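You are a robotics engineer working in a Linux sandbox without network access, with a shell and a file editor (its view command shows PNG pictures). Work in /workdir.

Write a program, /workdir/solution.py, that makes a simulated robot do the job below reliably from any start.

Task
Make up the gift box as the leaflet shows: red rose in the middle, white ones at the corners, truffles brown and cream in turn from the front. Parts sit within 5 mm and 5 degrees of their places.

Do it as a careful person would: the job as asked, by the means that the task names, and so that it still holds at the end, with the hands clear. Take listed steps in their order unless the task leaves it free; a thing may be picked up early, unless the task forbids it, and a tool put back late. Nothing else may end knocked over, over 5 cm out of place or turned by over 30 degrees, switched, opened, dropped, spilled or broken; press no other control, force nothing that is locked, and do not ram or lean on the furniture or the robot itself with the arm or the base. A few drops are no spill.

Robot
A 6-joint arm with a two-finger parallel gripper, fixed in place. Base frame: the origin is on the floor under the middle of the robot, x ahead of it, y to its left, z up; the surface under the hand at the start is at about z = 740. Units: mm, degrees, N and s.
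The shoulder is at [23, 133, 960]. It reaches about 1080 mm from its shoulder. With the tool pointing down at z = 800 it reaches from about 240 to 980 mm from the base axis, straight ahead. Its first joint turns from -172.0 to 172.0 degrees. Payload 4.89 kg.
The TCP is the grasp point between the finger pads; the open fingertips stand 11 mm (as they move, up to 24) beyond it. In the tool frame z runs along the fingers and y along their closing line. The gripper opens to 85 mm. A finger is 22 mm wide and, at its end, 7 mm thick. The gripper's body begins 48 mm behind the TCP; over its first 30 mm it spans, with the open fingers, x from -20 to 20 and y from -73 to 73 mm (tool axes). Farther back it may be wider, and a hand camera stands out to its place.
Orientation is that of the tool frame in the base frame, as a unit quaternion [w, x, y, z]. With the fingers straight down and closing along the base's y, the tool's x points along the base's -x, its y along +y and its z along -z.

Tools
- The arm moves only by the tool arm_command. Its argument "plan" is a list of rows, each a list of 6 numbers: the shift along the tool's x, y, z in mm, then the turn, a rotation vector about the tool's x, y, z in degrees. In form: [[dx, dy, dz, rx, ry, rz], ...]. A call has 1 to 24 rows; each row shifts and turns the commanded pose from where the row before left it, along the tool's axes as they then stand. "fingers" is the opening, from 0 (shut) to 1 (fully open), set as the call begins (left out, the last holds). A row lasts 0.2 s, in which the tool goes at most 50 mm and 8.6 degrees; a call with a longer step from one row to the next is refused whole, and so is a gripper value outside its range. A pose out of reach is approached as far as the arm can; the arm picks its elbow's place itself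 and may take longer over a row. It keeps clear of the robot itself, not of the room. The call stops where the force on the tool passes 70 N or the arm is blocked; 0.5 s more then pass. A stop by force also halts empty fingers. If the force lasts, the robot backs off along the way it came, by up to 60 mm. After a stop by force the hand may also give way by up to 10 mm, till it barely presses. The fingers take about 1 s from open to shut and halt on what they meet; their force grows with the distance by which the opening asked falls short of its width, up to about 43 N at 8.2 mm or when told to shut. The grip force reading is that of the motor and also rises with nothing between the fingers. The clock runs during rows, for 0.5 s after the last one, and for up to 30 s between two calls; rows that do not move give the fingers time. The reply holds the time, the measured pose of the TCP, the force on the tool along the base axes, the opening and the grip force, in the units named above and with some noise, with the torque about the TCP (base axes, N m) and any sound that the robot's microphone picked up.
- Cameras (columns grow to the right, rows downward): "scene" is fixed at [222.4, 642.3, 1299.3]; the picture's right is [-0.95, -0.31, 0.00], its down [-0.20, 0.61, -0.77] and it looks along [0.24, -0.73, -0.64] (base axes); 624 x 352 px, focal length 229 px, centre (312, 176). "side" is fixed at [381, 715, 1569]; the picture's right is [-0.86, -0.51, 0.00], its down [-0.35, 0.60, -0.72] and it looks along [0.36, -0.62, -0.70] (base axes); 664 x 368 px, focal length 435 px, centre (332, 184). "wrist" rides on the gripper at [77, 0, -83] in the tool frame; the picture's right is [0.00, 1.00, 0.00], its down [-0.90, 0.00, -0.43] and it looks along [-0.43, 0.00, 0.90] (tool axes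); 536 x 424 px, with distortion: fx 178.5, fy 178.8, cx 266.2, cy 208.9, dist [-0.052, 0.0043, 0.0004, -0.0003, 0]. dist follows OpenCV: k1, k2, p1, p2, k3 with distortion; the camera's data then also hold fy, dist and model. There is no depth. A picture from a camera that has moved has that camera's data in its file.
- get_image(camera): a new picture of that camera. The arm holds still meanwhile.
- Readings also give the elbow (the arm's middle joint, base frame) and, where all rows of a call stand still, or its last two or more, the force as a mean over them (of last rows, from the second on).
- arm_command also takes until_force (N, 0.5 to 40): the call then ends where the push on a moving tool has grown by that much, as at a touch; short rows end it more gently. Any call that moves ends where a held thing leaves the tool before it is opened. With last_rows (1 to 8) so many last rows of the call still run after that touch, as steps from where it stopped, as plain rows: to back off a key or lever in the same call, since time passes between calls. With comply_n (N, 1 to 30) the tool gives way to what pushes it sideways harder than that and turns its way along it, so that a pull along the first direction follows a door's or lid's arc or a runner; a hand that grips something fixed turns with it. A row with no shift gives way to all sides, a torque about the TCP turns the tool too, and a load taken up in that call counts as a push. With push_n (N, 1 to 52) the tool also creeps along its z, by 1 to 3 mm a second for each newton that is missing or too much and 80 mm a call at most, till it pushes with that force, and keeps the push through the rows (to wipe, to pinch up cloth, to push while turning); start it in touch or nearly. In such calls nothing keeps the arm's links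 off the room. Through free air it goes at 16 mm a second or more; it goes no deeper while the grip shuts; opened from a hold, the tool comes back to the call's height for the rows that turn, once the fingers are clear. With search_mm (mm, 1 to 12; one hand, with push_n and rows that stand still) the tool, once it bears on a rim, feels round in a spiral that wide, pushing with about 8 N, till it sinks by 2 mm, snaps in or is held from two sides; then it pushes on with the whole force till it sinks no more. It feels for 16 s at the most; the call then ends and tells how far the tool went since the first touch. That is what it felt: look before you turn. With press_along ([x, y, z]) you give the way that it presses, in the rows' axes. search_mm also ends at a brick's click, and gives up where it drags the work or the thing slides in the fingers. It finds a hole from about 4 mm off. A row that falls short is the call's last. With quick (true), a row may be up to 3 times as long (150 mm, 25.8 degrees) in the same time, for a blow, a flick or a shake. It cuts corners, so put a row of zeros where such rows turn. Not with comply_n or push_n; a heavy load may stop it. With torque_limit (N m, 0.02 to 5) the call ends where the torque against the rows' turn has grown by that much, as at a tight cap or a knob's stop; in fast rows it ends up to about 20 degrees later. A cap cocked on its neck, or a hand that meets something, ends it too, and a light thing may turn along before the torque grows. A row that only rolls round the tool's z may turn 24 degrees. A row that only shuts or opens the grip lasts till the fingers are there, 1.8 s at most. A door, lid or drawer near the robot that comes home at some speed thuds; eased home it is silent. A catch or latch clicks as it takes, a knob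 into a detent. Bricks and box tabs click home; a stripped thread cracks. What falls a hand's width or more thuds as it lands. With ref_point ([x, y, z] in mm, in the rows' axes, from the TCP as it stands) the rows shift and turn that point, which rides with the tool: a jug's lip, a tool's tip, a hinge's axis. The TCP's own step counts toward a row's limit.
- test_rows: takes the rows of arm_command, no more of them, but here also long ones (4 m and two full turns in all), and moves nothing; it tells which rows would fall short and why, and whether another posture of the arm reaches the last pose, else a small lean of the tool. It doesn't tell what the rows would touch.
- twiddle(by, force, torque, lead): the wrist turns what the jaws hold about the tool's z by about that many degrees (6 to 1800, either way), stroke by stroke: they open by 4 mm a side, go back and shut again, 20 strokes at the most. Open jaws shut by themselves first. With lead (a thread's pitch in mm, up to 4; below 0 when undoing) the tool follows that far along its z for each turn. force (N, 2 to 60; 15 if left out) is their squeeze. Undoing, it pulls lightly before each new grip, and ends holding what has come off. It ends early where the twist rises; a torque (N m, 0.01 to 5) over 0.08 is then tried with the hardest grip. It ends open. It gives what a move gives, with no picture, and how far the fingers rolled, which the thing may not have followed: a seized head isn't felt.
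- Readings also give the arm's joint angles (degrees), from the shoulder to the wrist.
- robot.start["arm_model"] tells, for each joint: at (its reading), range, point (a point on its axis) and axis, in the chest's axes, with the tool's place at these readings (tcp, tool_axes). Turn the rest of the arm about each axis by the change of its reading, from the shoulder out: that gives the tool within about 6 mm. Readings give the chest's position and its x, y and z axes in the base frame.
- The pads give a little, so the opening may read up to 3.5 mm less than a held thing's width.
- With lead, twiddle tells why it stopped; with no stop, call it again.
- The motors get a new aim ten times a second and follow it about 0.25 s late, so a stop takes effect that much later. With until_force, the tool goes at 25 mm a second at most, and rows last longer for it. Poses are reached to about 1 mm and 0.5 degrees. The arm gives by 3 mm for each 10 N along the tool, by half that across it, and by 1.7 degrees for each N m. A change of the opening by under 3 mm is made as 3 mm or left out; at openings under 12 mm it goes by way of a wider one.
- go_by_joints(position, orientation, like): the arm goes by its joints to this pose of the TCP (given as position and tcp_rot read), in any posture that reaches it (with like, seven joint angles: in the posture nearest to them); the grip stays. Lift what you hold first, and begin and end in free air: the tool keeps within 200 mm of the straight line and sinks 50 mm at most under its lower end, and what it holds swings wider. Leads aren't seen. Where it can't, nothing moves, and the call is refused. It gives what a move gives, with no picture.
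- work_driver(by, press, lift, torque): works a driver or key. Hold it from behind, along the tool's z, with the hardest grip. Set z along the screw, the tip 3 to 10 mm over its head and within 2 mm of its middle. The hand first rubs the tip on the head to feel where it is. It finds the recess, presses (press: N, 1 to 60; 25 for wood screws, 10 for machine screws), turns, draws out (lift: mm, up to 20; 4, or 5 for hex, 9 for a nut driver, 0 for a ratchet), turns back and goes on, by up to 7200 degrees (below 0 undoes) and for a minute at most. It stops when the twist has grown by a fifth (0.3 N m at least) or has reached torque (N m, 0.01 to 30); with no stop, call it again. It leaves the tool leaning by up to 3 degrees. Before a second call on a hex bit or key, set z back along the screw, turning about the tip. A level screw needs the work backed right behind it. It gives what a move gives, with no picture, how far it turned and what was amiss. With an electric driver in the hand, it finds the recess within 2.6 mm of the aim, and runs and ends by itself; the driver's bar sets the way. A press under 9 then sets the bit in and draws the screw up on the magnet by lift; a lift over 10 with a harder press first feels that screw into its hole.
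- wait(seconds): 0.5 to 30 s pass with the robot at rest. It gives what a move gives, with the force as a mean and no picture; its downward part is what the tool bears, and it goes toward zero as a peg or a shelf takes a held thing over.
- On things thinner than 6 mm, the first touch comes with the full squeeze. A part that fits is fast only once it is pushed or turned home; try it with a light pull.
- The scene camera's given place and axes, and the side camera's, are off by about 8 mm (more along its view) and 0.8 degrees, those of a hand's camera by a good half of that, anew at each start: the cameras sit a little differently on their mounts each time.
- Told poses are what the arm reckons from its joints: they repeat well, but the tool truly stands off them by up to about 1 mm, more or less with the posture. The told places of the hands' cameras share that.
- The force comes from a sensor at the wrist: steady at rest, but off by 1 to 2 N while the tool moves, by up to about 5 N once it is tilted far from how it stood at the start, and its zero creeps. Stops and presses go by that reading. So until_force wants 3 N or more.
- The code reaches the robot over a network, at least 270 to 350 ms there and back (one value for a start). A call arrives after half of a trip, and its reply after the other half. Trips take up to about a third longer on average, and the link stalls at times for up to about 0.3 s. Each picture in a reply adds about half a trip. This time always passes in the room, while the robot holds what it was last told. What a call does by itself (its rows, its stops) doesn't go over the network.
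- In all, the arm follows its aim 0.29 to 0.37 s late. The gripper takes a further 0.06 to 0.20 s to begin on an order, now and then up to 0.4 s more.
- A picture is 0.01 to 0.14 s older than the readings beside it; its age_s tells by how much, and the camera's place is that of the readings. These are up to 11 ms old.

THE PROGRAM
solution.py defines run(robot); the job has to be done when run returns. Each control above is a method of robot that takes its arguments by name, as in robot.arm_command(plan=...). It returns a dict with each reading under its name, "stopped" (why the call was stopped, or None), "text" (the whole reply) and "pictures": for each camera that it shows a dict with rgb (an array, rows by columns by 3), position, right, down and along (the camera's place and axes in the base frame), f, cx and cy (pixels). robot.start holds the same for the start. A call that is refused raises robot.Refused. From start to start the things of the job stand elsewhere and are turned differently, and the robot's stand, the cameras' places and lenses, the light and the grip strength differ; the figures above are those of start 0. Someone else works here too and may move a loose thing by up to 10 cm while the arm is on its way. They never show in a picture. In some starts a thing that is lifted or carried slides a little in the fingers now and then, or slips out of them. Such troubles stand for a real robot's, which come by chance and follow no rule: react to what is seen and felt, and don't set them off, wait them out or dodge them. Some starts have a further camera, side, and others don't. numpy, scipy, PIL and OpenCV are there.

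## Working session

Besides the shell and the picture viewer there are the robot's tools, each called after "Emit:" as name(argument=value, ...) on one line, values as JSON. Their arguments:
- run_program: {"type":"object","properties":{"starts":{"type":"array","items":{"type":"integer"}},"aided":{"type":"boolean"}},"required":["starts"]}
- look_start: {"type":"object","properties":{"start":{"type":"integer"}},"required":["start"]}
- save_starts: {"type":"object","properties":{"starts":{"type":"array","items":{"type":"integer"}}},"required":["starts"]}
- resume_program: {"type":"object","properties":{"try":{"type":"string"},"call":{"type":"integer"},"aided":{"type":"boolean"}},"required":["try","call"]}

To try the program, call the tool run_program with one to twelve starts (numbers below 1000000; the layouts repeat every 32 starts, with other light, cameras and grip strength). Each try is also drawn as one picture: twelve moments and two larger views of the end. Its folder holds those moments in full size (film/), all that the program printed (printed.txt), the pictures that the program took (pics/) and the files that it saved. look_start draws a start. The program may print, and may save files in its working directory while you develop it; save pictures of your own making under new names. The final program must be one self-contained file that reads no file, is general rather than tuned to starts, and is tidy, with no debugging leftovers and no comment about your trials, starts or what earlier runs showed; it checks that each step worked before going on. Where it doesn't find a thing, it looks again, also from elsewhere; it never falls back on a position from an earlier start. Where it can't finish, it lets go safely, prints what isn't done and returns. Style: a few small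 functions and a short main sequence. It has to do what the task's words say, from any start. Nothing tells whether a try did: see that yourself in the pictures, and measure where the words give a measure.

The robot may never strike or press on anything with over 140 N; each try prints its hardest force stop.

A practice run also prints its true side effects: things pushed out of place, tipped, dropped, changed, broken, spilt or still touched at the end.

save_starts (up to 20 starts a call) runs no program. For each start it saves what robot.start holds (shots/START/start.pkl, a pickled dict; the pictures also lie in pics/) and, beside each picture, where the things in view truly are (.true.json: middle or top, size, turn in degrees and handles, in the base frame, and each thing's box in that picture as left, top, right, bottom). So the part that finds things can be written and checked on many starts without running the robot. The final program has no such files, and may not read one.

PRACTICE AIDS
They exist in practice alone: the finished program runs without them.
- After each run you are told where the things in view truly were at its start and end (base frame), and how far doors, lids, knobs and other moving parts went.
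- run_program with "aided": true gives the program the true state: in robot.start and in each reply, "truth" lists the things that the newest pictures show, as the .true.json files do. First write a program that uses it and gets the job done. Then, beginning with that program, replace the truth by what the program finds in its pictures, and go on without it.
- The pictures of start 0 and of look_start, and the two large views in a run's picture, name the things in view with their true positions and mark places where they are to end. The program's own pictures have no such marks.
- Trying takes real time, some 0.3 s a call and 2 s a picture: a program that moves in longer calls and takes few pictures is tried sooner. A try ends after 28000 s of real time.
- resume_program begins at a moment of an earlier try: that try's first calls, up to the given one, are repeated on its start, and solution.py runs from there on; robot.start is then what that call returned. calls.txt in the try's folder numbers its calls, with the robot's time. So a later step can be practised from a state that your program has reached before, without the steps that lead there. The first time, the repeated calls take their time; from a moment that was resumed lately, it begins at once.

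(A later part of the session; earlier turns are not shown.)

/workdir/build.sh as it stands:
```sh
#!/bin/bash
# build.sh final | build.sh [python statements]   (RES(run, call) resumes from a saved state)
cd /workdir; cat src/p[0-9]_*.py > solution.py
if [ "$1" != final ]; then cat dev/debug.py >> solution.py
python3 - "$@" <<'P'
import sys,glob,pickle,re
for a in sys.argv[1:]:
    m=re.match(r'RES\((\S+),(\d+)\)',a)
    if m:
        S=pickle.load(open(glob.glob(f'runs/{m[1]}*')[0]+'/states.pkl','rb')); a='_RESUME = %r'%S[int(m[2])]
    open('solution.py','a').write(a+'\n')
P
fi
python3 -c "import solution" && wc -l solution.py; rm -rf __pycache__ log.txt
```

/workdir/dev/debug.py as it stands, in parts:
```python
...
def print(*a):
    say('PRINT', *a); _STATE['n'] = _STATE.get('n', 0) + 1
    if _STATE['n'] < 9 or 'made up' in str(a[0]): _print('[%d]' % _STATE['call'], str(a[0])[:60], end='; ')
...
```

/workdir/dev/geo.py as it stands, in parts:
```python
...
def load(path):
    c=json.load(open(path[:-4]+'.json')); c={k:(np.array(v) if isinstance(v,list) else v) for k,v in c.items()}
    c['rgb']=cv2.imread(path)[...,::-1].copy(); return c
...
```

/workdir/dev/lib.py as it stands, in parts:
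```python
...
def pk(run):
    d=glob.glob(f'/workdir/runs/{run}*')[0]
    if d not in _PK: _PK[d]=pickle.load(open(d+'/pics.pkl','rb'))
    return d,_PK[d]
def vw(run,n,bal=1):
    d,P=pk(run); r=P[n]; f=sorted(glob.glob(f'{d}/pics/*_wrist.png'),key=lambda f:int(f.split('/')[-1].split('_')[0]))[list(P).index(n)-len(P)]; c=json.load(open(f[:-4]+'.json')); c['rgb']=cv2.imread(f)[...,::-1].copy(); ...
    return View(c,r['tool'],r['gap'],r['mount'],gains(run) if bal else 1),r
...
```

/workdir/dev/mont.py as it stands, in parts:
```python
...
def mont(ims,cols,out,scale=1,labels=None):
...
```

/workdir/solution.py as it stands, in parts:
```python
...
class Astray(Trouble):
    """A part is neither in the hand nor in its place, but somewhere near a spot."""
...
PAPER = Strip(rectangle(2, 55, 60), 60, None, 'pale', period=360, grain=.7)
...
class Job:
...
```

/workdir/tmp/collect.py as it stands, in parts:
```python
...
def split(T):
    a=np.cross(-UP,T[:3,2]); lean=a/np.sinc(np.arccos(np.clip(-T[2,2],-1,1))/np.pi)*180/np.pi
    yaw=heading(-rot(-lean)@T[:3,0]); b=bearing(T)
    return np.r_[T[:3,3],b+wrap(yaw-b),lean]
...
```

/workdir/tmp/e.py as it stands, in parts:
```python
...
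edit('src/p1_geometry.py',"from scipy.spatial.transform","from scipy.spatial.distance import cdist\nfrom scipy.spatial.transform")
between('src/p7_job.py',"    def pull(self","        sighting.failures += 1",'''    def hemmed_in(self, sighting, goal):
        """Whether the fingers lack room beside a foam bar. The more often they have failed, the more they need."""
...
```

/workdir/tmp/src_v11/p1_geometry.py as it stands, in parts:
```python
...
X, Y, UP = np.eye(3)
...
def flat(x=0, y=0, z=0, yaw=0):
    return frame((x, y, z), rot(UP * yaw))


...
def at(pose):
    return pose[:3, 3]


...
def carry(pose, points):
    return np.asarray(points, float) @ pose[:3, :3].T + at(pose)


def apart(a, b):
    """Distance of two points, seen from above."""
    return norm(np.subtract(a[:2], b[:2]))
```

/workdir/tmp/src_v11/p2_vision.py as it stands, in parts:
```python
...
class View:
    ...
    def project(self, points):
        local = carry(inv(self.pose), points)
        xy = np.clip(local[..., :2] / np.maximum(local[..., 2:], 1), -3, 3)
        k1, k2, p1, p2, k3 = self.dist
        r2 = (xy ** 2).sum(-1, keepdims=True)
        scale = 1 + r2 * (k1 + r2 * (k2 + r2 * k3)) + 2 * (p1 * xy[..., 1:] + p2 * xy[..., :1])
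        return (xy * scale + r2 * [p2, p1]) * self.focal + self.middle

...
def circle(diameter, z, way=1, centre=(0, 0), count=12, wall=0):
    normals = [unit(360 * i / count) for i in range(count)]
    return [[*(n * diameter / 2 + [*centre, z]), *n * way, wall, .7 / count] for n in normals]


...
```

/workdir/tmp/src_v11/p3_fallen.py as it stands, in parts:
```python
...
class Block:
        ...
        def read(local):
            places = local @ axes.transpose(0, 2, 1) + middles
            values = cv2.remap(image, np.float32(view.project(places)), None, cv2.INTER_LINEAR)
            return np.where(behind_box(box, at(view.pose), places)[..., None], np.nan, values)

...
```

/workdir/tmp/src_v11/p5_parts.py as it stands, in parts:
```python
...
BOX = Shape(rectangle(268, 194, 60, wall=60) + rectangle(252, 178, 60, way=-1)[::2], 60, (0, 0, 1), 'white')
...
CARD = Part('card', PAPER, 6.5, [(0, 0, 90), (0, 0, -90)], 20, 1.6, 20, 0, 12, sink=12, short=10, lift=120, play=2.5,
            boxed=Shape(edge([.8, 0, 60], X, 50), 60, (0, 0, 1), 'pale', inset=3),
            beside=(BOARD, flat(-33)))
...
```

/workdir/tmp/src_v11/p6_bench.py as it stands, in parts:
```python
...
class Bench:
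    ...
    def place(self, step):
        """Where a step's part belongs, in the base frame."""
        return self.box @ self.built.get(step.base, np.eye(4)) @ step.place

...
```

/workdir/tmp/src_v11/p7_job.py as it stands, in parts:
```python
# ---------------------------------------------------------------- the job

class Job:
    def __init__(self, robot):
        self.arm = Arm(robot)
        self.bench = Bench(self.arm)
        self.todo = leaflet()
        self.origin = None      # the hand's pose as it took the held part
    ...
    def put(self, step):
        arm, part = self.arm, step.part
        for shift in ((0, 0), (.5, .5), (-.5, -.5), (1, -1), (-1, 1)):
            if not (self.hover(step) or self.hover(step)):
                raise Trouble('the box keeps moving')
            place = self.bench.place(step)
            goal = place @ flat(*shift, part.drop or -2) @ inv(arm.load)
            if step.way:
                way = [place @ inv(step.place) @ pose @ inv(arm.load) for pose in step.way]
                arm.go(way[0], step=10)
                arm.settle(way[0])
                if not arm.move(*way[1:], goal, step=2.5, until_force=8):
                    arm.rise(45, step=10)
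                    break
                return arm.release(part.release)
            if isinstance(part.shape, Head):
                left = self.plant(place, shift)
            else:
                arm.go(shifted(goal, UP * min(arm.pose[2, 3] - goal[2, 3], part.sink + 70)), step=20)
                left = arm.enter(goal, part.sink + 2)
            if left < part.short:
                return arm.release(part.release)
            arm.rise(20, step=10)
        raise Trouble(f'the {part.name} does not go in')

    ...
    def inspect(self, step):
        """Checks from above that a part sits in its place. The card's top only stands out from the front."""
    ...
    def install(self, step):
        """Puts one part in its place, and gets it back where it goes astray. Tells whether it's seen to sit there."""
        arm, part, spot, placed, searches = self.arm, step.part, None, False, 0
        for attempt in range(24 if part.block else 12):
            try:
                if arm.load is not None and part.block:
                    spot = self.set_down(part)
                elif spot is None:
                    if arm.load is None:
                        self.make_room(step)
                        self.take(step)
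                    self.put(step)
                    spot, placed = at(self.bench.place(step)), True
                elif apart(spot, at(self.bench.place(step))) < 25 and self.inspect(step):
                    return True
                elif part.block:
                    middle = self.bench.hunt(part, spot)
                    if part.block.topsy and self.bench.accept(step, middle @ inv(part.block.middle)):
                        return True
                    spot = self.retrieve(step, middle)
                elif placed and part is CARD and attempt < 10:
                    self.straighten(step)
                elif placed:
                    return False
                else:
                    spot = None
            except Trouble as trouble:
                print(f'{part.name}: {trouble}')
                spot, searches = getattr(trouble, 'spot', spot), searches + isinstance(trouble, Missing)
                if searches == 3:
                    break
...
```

```bash
cd /workdir && grep -n "class Strip" -A32 src/p2_vision.py; cat > tmp/k1.py <<'P'
import sys; sys.path.insert(0,'dev')
from lib import *
d,P=pk('093'); print([n for n in P if 250<n<280])
def show(n,poses,c,r=50,s=8):
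    v,rec=vw('093',n); im=cv2.resize(v.rgb[...,::-1].clip(0,255).astype(np.uint8),None,fx=s,fy=s,interpolation=cv2.INTER_CUBIC)
    for pts,col in poses(v,rec):
        for u in v.project(pts): cv2.circle(im,tuple(((u+.5)*s-.5).round().astype(int)),2,col,-1)
    u=v.project(c(v,rec)).astype(int); return im[max(u[1]-r,0)*s:(u[1]+r)*s,(u[0]-r//2-5)*s:(u[0]+r//2+5)*s]
C=np.array([[0,y,z] for y in (-27.5,27.5) for z in range(0,61,10)]+[[0,y,z] for y in np.linspace(-27.5,27.5,6) for z in (0,60)])
K=flat(508.8,94.7,746.5,-2.1)
ims=[show(257,lambda v,r:[(carry(K,C),(0,0,255))],lambda v,r:carry(K,UP*50),30,14),show(260,lambda v,r:[(carry(K,C),(0,0,255))],lambda v,r:carry(K,UP*50))]
ims.append(show(267,lambda v,r:[(carry(r['tool']@r['held'],C),(0,0,255)),(carry(r['box'],BOX.points),(255,0,0))],lambda v,r:carry(r['tool']@r['held'],UP*10)))
mont(ims,3,'tmp/a.png',1,[257,260,267])
r=P[267]; print(r['mount'],r['box'],[t for t in r['truth'] if 'gift' in t['name'] or 'insert' in t['name'] or 'divid' in t['name']])
P
python3 tmp/k1.py
```

```text
231:class Strip(Shape):
232-    """An upright card, found from above as a thin white line. Its y runs along the line."""
233-
234-    def fit(self, view, pose, *_, **__):
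235-        return pose, len(self.search(view, pose, 14))
236-
237-    def search(self, view, base, radius, *_, **__):
238-        rgb, seen, places = view.top_view(base @ flat(z=self.top), radius + 40, self.grain)
239-        whiteness = tones(rgb) @ [1, -1, -2]
240-        ridge = whiteness - ndimage.grey_opening(whiteness, size=round(15 / self.grain))
241-        peak = np.maximum(ndimage.maximum_filter(ridge, round(25 / self.grain)), .7)
242-        labels = ndimage.label((ridge > peak / 2) & coloured(rgb, self.colour) & seen, np.ones((3, 3)))[0]
243-        found = []
244-        for label in np.nonzero(np.bincount(labels.ravel())[1:] * self.grain ** 2 > 50)[0] + 1:
245-            line = places[labels == label]
246-            spread, axes = np.linalg.eigh(np.cov(line[:, :2].T))
247-            along, across = (line[:, :2] @ axes[:, ::-1]).T
248-            middle = axes @ [across.mean(), (along.min() + along.max()) / 2]
249-            if spread[0] < 12 and 49 < np.ptp(along) < 75 and norm(middle) < radius:
250-                found.append((base @ flat(*middle, 0, wrap(heading(axes[:, 0]), 180)), 1 - norm(middle) / 1000))
251-        return sorted(found, key=lambda f: -f[1])
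252-
253-
254-def edge(middle, normal, length, wall=0):
255-    """Probes along a straight edge: point, outward normal, height of the wall below, weight."""
256-    count = max(int(length / 7), 3)
257-    return [[*(middle + t * np.cross(UP, normal)), *normal, wall, 1 / count]
258-            for t in np.linspace(-length / 2, length / 2, count)]
259-
260-
261-def rectangle(width, depth, z, wall=0, way=1, corner=3, sides=(X, -X, Y, -Y)):
262-    """The edges of a block's top, or with way -1 of an opening."""
263-    size = np.array([width, depth, 0])
[255, 257, 260, 267, 276]
[[ 1.    0.    0.    2.39]
 [-0.    1.   -0.01  1.19]
 [-0.    0.01  1.   -3.1 ]
 [ 0.    0.    0.    1.  ]] [[ -0.05   1.     0.   721.9 ]
 [ -1.    -0.05   0.   -10.49]
 [  0.     0.     1.   740.  ]
 [  0.     0.     0.     1.  ]] [{'name': 'wooden gift box', 'centre': [720.0, -11.0, 770.0], 'size': [268.0, 194.0, 60.0], 'yaw': -93.0, 'tilt': 0, 'foot_top_z': [740.0, 800.0]}, {'name': 'plywood divider', 'centre': [717.0, -67.0, 773.0], 'size': [6.0, 175.0, 50.0], 'yaw': -93.0, 'tilt': 0, 'foot_top_z': [748.0, 798.0]}, {'name': 'truffle insert', 'centre': [716.0, -107.0, 773.0], 'size': [57.0, 174.0, 50.0], 'yaw': -93.0, 'tilt': 0, 'foot_top_z': [748.0, 798.0]}]
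```

View /workdir/tmp/a.png

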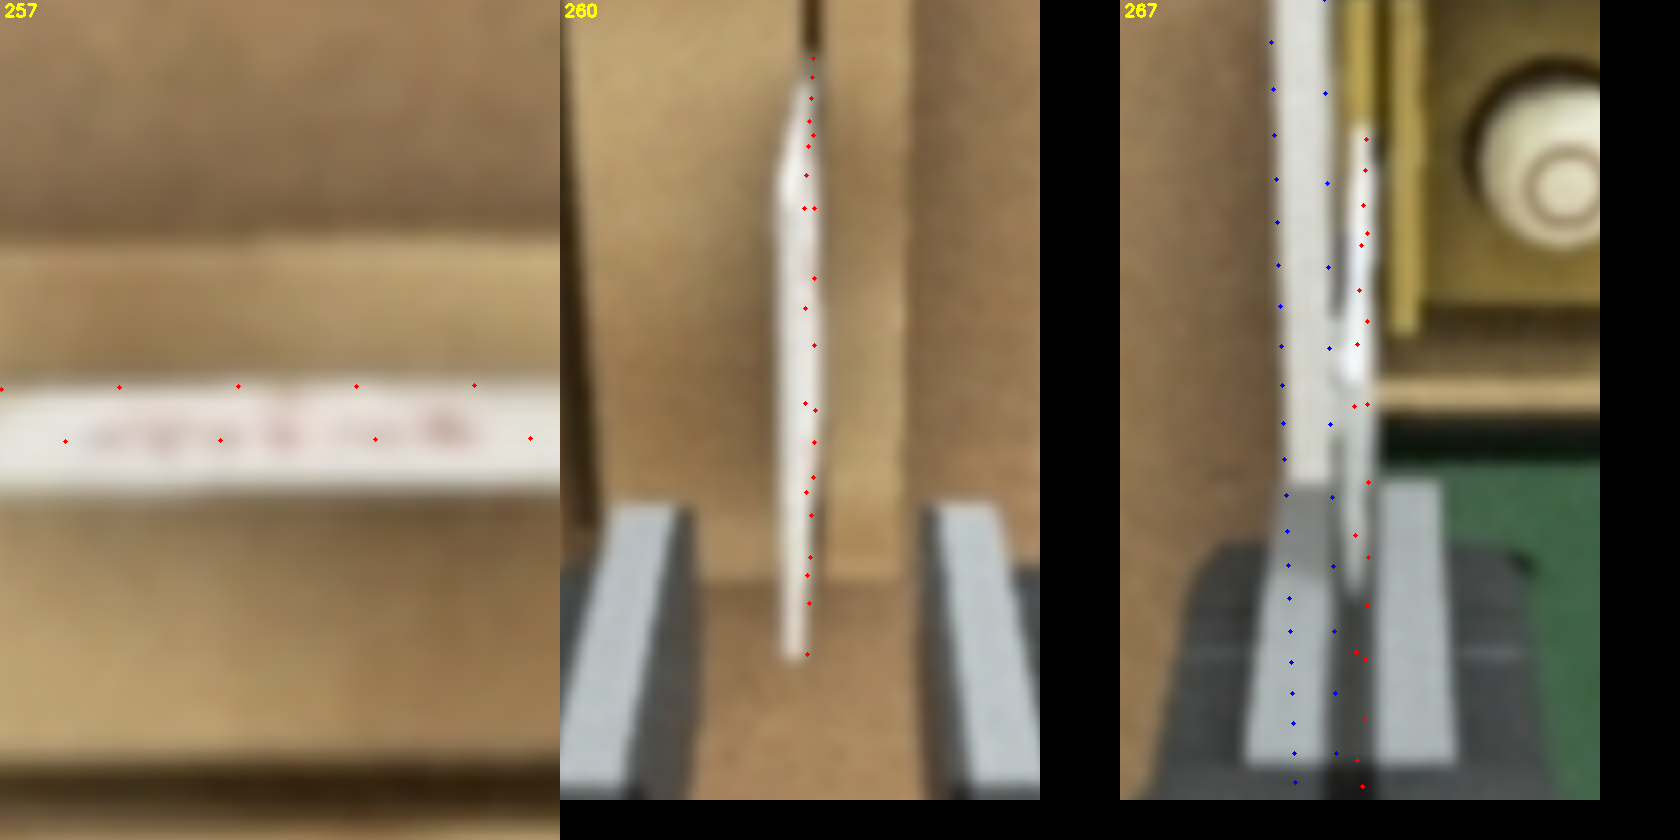

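```bash
cd /workdir && for f in runs/0[5-9]*/log.txt; do r=$(awk '/PUT card/{p=1} /INSTALL red/{p=0} p&&/enter .* 14 ->/{printf "%s ", $NF} p&&/STRAIGHTEN/{printf "S "}' $f); [ -n "$r" ] && echo -n "$(basename $(dirname $f) | sed 's/start//'): $r| "; done; echo; for d in runs/077_* runs/091_* runs/092_*; do python3 - $d <<'P'
import sys,glob,json
import numpy as np
d=sys.argv[1]
F=sorted(glob.glob(d+'/pics/*_wrist.json'),key=lambda f:int(f.split('/')[-1].split('_')[0]))
Z=[json.load(open(f))['position'] for f in F]
print(d[-3:],sum(1003.5<p[2]<1009 for p in Z),end=' | ')
P
done
```

```text
050_206: 3.15 | 050_210: 2.61 S | 050_229: 3.15 S | 050_245: 2.63 S S S S S S | 050_250: 3.11 | 050_251: 15.34 15.44 15.33 15.53 3.44 | 050_254: 2.23 | 050_258: 1.80 S | 050_264: 0.75 | 050_265: 2.86 | 050_284: 3.92 S | 053_286: 2.40 | 053_287: 1.44 | 053_288: 2.92 S | 053_289: 2.01 S S | 053_290: 14.62 14.72 14.53 14.63 2.43 S | 053_291: 2.09 S S S S | 053_292: 6.08 S S | 053_293: 2.74 | 053_294: 1.83 | 053_295: 13.65 13.65 1.75 | 053_296: 2.53 | 054_298: 14.66 2.37 S S | 054_299: 3.24 | 054_300: 3.27 S | 054_301: 6.48 | 054_302: 14.99 15.09 3.09 S | 054_303: 2.52 | 054_304: 1.25 S | 054_305: 1.80 S | 054_306: 3.34 | 054_307: 8.41 | 054_308: 1.32 S | 058_301: 2.02 | 058_309: 2.42 S S S S | 058_310: 1.87 | 058_311: 2.57 | 058_312: 2.42 | 070_313: 2.21 | 070_314: 14.63 2.63 | 070_315: 2.38 S | 070_316: 2.74 | 070_317: 2.89 S S | 070_318: 2.15 | 070_319: 2.30 | 070_320: 1.93 | 070_321: 2.64 S | 070_322: 1.45 S S S | 070_323: 2.70 S | 070_324: 2.34 S S | 076_325: 2.00 S | 076_326: 2.22 | 076_327: 2.03 | 076_328: 2.56 | 076_329: 2.39 | 076_330: 2.78 | 076_331: 1.76 | 076_332: 2.91 | 076_333: 2.52 S S | 076_334: 14.68 14.68 14.78 14.69 2.69 S | 076_335: 2.30 | 076_336: 3.33 S | 093_364: 16.68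 16.69 16.78 16.59 16.58 16.88 16.98 16.78 16.99 4.79 S | 
337 3 | 338 1 | 339 1 | 340 3 | 341 1 | 342 1 | 343 1 | 344 0 | 345 1 | 346 2 | 347 1 | 348 2 | 349 1 | 350 1 | 351 1 | 352 2 | 353 1 | 354 1 | 355 1 | 356 1 | 357 1 | 358 1 | 359 1 | 360 2 | 361 1 | 362 3 | 363 1 | 364 25 | 365 1 | 366 1 | 367 1 | 368 1 | 369 1 | 370 1 | 
```

```bash
cd /workdir && python3 - <<'P'
p='src/p7_job.py'; s=open(p).read()
def rep(a,b):
    global s
    assert s.count(a)==1,a
    s=s.replace(a,b)
rep("""        for shift in ((0, 0), (.5, .5), (-.5, -.5), (1, -1), (-1, 1)):
""","""        for shift in SHIFTS:
""")
rep("""# ---------------------------------------------------------------- the job

""","""# ---------------------------------------------------------------- the job

# Where to feel for an opening that a part has missed; x runs across a slot or a groove.
SHIFTS = (0, 0), (-.6, -.5), (.6, .5), (-1.2, 1), (1.2, -1), (-1.9, 0), (1.9, 0), (-2.6, 0), (2.6, 0)


""")
rep("""        arm, part, spot, placed, searches = self.arm, step.part, None, False, 0
        for attempt in range(24 if part.block else 12):
""","""        arm, part, spot, searches = self.arm, step.part, None, 0
        for attempt in range(24 if part.block else 12):
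            there = spot is not None and apart(spot, at(self.bench.place(step))) < 25
""")
rep("spot, placed = at(self.bench.place(step)), True","spot = at(self.bench.place(step))")
rep("elif apart(spot, at(self.bench.place(step))) < 25 and self.inspect(step):","elif there and self.inspect(step):")
rep("elif placed and part is CARD","elif there and part is CARD")
rep("elif placed:","elif there:")
open(p,'w').write(s)
P
grep -n "placed" src/*.py; tail -3 src/p6_bench.py | cat -A | cut -c1-60; ./build.sh "RES(093,255)" "_LAST=11"; python3 - <<'P'
import pickle
print(sorted(pickle.load(open('/workdir/runs/093_start364/states.pkl','rb'))))
P
```

```text
        return step in self.built$
$
$
1560 solution.py
[25, 49, 73, 93, 112, 145, 166, 186, 207, 231, 255, 372]
```

Emit:
resume_program(try="093_start364", call=255, aided=false)

```text
start 364: the program ran to its end; ended at 669 s after 44 calls; force stops 0; side effects: none; picture: runs/094_start364/film.png
truly, at the start (base frame, mm): wooden gift box middle [720.0, -11.0, 770.0], turned -93.0 degrees; plywood divider middle [542.0, 92.0, 771.0], turned -2.0 degrees; plastic liner middle [578.0, -288.0, 758.0], turned -93.0 degrees; foam bar middle [809.0, -218.0, 762.0], turned -3.0 degrees; foam bar middle [794.0, -303.0, 762.0], turned -8.0 degrees; foam bar middle [780.0, -467.0, 762.0], turned -97.0 degrees; short rose middle [734.0, 353.0, 795.0], turned -92.0 degrees; short rose middle [810.0, 352.0, 795.0], turned -52.0 degrees; short rose middle [653.0, 206.0, 795.0], turned -12.0 degrees; short rose middle [727.0, 203.0, 795.0], turned 28.0 degrees; short rose middle [805.0, 197.0, 795.0], turned 68.0 degrees; short rose middle [655.0, 356.0, 795.0], turned 108.0 degrees; short rose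 middle [805.0, 275.0, 795.0], turned 148.0 degrees; short rose middle [654.0, 279.0, 795.0], turned -172.0 degrees; short rose middle [730.0, 276.0, 795.0], turned -132.0 degrees; truffle insert middle [623.0, -474.0, 765.0], turned 55.0 degrees
truly, at the end (base frame, mm): wooden gift box middle [720.0, -11.0, 770.0], turned -93.0 degrees; plywood divider middle [717.0, -67.0, 773.0], turned -93.0 degrees; plastic liner middle [722.0, 28.0, 766.0], turned -93.0 degrees; foam bar middle [668.0, 30.0, 774.0], turned -93.0 degrees; foam bar middle [779.0, 25.0, 774.0], turned 87.0 degrees; foam bar middle [723.0, 27.0, 774.0], turned -93.0 degrees; short rose middle [734.0, 353.0, 795.0], turned -92.0 degrees; short rose middle [810.0, 352.0, 795.0], turned -52.0 degrees; short rose middle [653.0, 206.0, 795.0], turned -12.0 degrees; short rose middle [727.0, 203.0, 795.0], turned 28.0 degrees; short rose middle [805.0, 197.0, 795.0], turned 68.0 degrees; short rose middle [655.0, 356.0, 795.0], turned 108.0 degrees; short rose middle [805.0, 275.0, 795.0], turned 148.0 degrees; short rose middle [654.0, 279.0, 795.0], turned -172.0 degrees; short rose middle [730.0, 276.0, 795.0], turned -132.0 degrees; truffle insert middle [717.0, -107.0, 773.0], turned -93.0 degrees
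[43] Stopped, because dev stop. Not done:;
```

```bash
cd /workdir && grep "enter\|STRAIGHT\|pale by\|PRINT\|see_built v card" runs/094_start364/log.txt | cut -c1-130; ./build.sh "RES(093,255)" "_LAST=11" && cat >> solution.py <<'P'
_take0 = Job.take
def _take(s, step):
    if not _STATE.get('slipped'):
        _STATE['slipped'] = 1; s.bench.loose = [x for x in s.bench.loose if x.shape is not PAPER]
        raise Astray('slipped', at(s.bench.place(step)))
    return _take0(s, step)
Job.take = _take
P
```

```text
[5 592s]     fit pale by (-0.0 0.0 0.0 y-0.0) 1.00
[8 601s]   enter (508.7 94.0 810.8 y-92.0) 20 -> -0.51 
[18 620s]   enter (798.9 -108.5 848.3 y-92.7) 14 -> 16.40 
[26 637s]   enter (798.1 -109.2 848.3 y-92.8) 14 -> 4.30 
[30 643s]     fit pale by (0.7 0.0 1.2 y0.1 t1.7) 1.00
[32 644s]     fit pale by (0.8 -0.0 1.1 y0.0 t1.9) 1.00
[32 644s] STRAIGHTEN card
[36 656s]   enter (798.7 -108.4 850.3 y-92.6) 20 -> 0.30 
[43 667s]     fit pale by (0.2 0.0 0.3 y0.1 t0.5) 1.00
[43 667s]     fit pale by (0.9 0.0 0.0 y0.3) 1.00
[43 667s]   see_built v card [4. 4. 0. 0. 0. 4.] -> True (95.0 83.0 46.0 y90.5)
[43 667s] PRINT Stopped, because dev stop. Not done: red rose, white rose, white rose, white rose, white rose, pink rose, pink ros
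1560 solution.py
```

Emit:
resume_program(try="092_start364", call=445, aided=false)

```text
start 364: the program ran to its end; ended at 996 s after 18 calls; force stops 0; side effects: none; picture: runs/095_start364/film.png
truly, at the start (base frame, mm): wooden gift box middle [720.0, -11.0, 770.0], turned -93.0 degrees; plywood divider middle [542.0, 92.0, 771.0], turned -2.0 degrees; plastic liner middle [578.0, -288.0, 758.0], turned -93.0 degrees; foam bar middle [809.0, -218.0, 762.0], turned -3.0 degrees; foam bar middle [794.0, -303.0, 762.0], turned -8.0 degrees; foam bar middle [780.0, -467.0, 762.0], turned -97.0 degrees; short rose middle [734.0, 353.0, 795.0], turned -92.0 degrees; short rose middle [810.0, 352.0, 795.0], turned -52.0 degrees; short rose middle [653.0, 206.0, 795.0], turned -12.0 degrees; short rose middle [727.0, 203.0, 795.0], turned 28.0 degrees; short rose middle [805.0, 197.0, 795.0], turned 68.0 degrees; short rose middle [655.0, 356.0, 795.0], turned 108.0 degrees; short rose middle [805.0, 275.0, 795.0], turned 148.0 degrees; short rose middle [654.0, 279.0, 795.0], turned -172.0 degrees; short rose middle [730.0, 276.0, 795.0], turned -132.0 degrees; truffle insert middle [623.0, -474.0, 765.0], turned 55.0 degrees
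truly, at the end (base frame, mm): wooden gift box middle [720.0, -11.0, 770.0], turned -93.0 degrees; plywood divider middle [718.0, -67.0, 773.0], turned -93.0 degrees; plastic liner middle [722.0, 27.0, 766.0], turned -93.0 degrees; foam bar middle [666.0, 30.0, 774.0], turned -93.0 degrees; foam bar middle [779.0, 24.0, 774.0], turned 87.0 degrees; foam bar middle [722.0, 27.0, 774.0], turned -93.0 degrees; short rose middle [734.0, 353.0, 795.0], turned -92.0 degrees; short rose middle [810.0, 352.0, 795.0], turned -52.0 degrees; short rose middle [653.0, 206.0, 795.0], turned -12.0 degrees; short rose middle [727.0, 203.0, 795.0], turned 28.0 degrees; short rose middle [805.0, 197.0, 795.0], turned 68.0 degrees; short rose middle [655.0, 356.0, 795.0], turned 108.0 degrees; short rose middle [805.0, 275.0, 795.0], turned 148.0 degrees; short rose middle [654.0, 279.0, 795.0], turned -172.0 degrees; short rose middle [730.0, 276.0, 795.0], turned -132.0 degrees; truffle insert middle [717.0, -105.0, 773.0], turned -92.0 degrees
[0] card: slipped; [17] Stopped, because dev stop. Not done:;
```

```bash
cd /workdir && grep "enter\|STRAIGHT\|pale by\|PRINT\|see_built v card\|grip" runs/095_start364/log.txt | cut -c1-130; awk 'length>120' src/*.py; ./build.sh final && cp solution.py tmp/final_v12.py && rm -rf tmp/src_v12 && cp -r src tmp/src_v12; diff tmp/final_v11.py solution.py
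```

```text
[0 0s] PRINT card: slipped
[2 967s]     fit pale by (-1.4 0.0 -2.0 y-0.0 t3.4) 1.00
[4 969s]     fit pale by (-1.6 0.0 -1.9 y0.0 t3.8) 1.00
[4 969s] STRAIGHTEN card
[5 972s]    grip 20.0 -> 20.0 f0.1 F[0.3, -0.6, 0.0]
[10 983s]   enter (799.3 -107.2 850.3 y-92.3) 20 -> -0.31 
[11 985s]    grip 0.0 -> 1.6 f22.1 F[0.0, -1.0, 0.9]
[14 990s]    grip 13.6 -> 14.0 f0.0 F[0.3, -0.6, 0.5]
[17 994s]     fit pale by (-0.6 0.0 -0.9 y-0.2 t1.5) 1.00
[17 994s]     fit pale by (-2.8 0.0 0.0 y-0.1) 1.00
[17 994s]   see_built v card [4. 4. 0. 0. 0. 4.] -> True (92.7 78.9 46.0 y90.4)
[17 994s] PRINT Stopped, because dev stop. Not done: red rose, white rose, white rose, white rose, white rose, pink rose, pink ros
1436 solution.py
1083a1084,1087
> # Where to feel for an opening that a part has missed; x runs across a slot or a groove.
> SHIFTS = (0, 0), (-.6, -.5), (.6, .5), (-1.2, 1), (1.2, -1), (-1.9, 0), (1.9, 0), (-2.6, 0), (2.6, 0)
> 
> 
1237c1241
<         for shift in ((0, 0), (.5, .5), (-.5, -.5), (1, -1), (-1, 1)):
---
>         for shift in SHIFTS:
1374c1378
<         arm, part, spot, placed, searches = self.arm, step.part, None, False, 0
---
>         arm, part, spot, searches = self.arm, step.part, None, 0
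1375a1380
>             there = spot is not None and apart(spot, at(self.bench.place(step))) < 25
1384,1385c1389,1390
<                     spot, placed = at(self.bench.place(step)), True
<                 elif apart(spot, at(self.bench.place(step))) < 25 and self.inspect(step):
---
>                     spot = at(self.bench.place(step))
>                 elif there and self.inspect(step):
1392c1397
<                 elif placed and part is CARD and attempt < 10:
---
>                 elif there and part is CARD and attempt < 10:
1394c1399
<                 elif placed:
---
>                 elif there:
```

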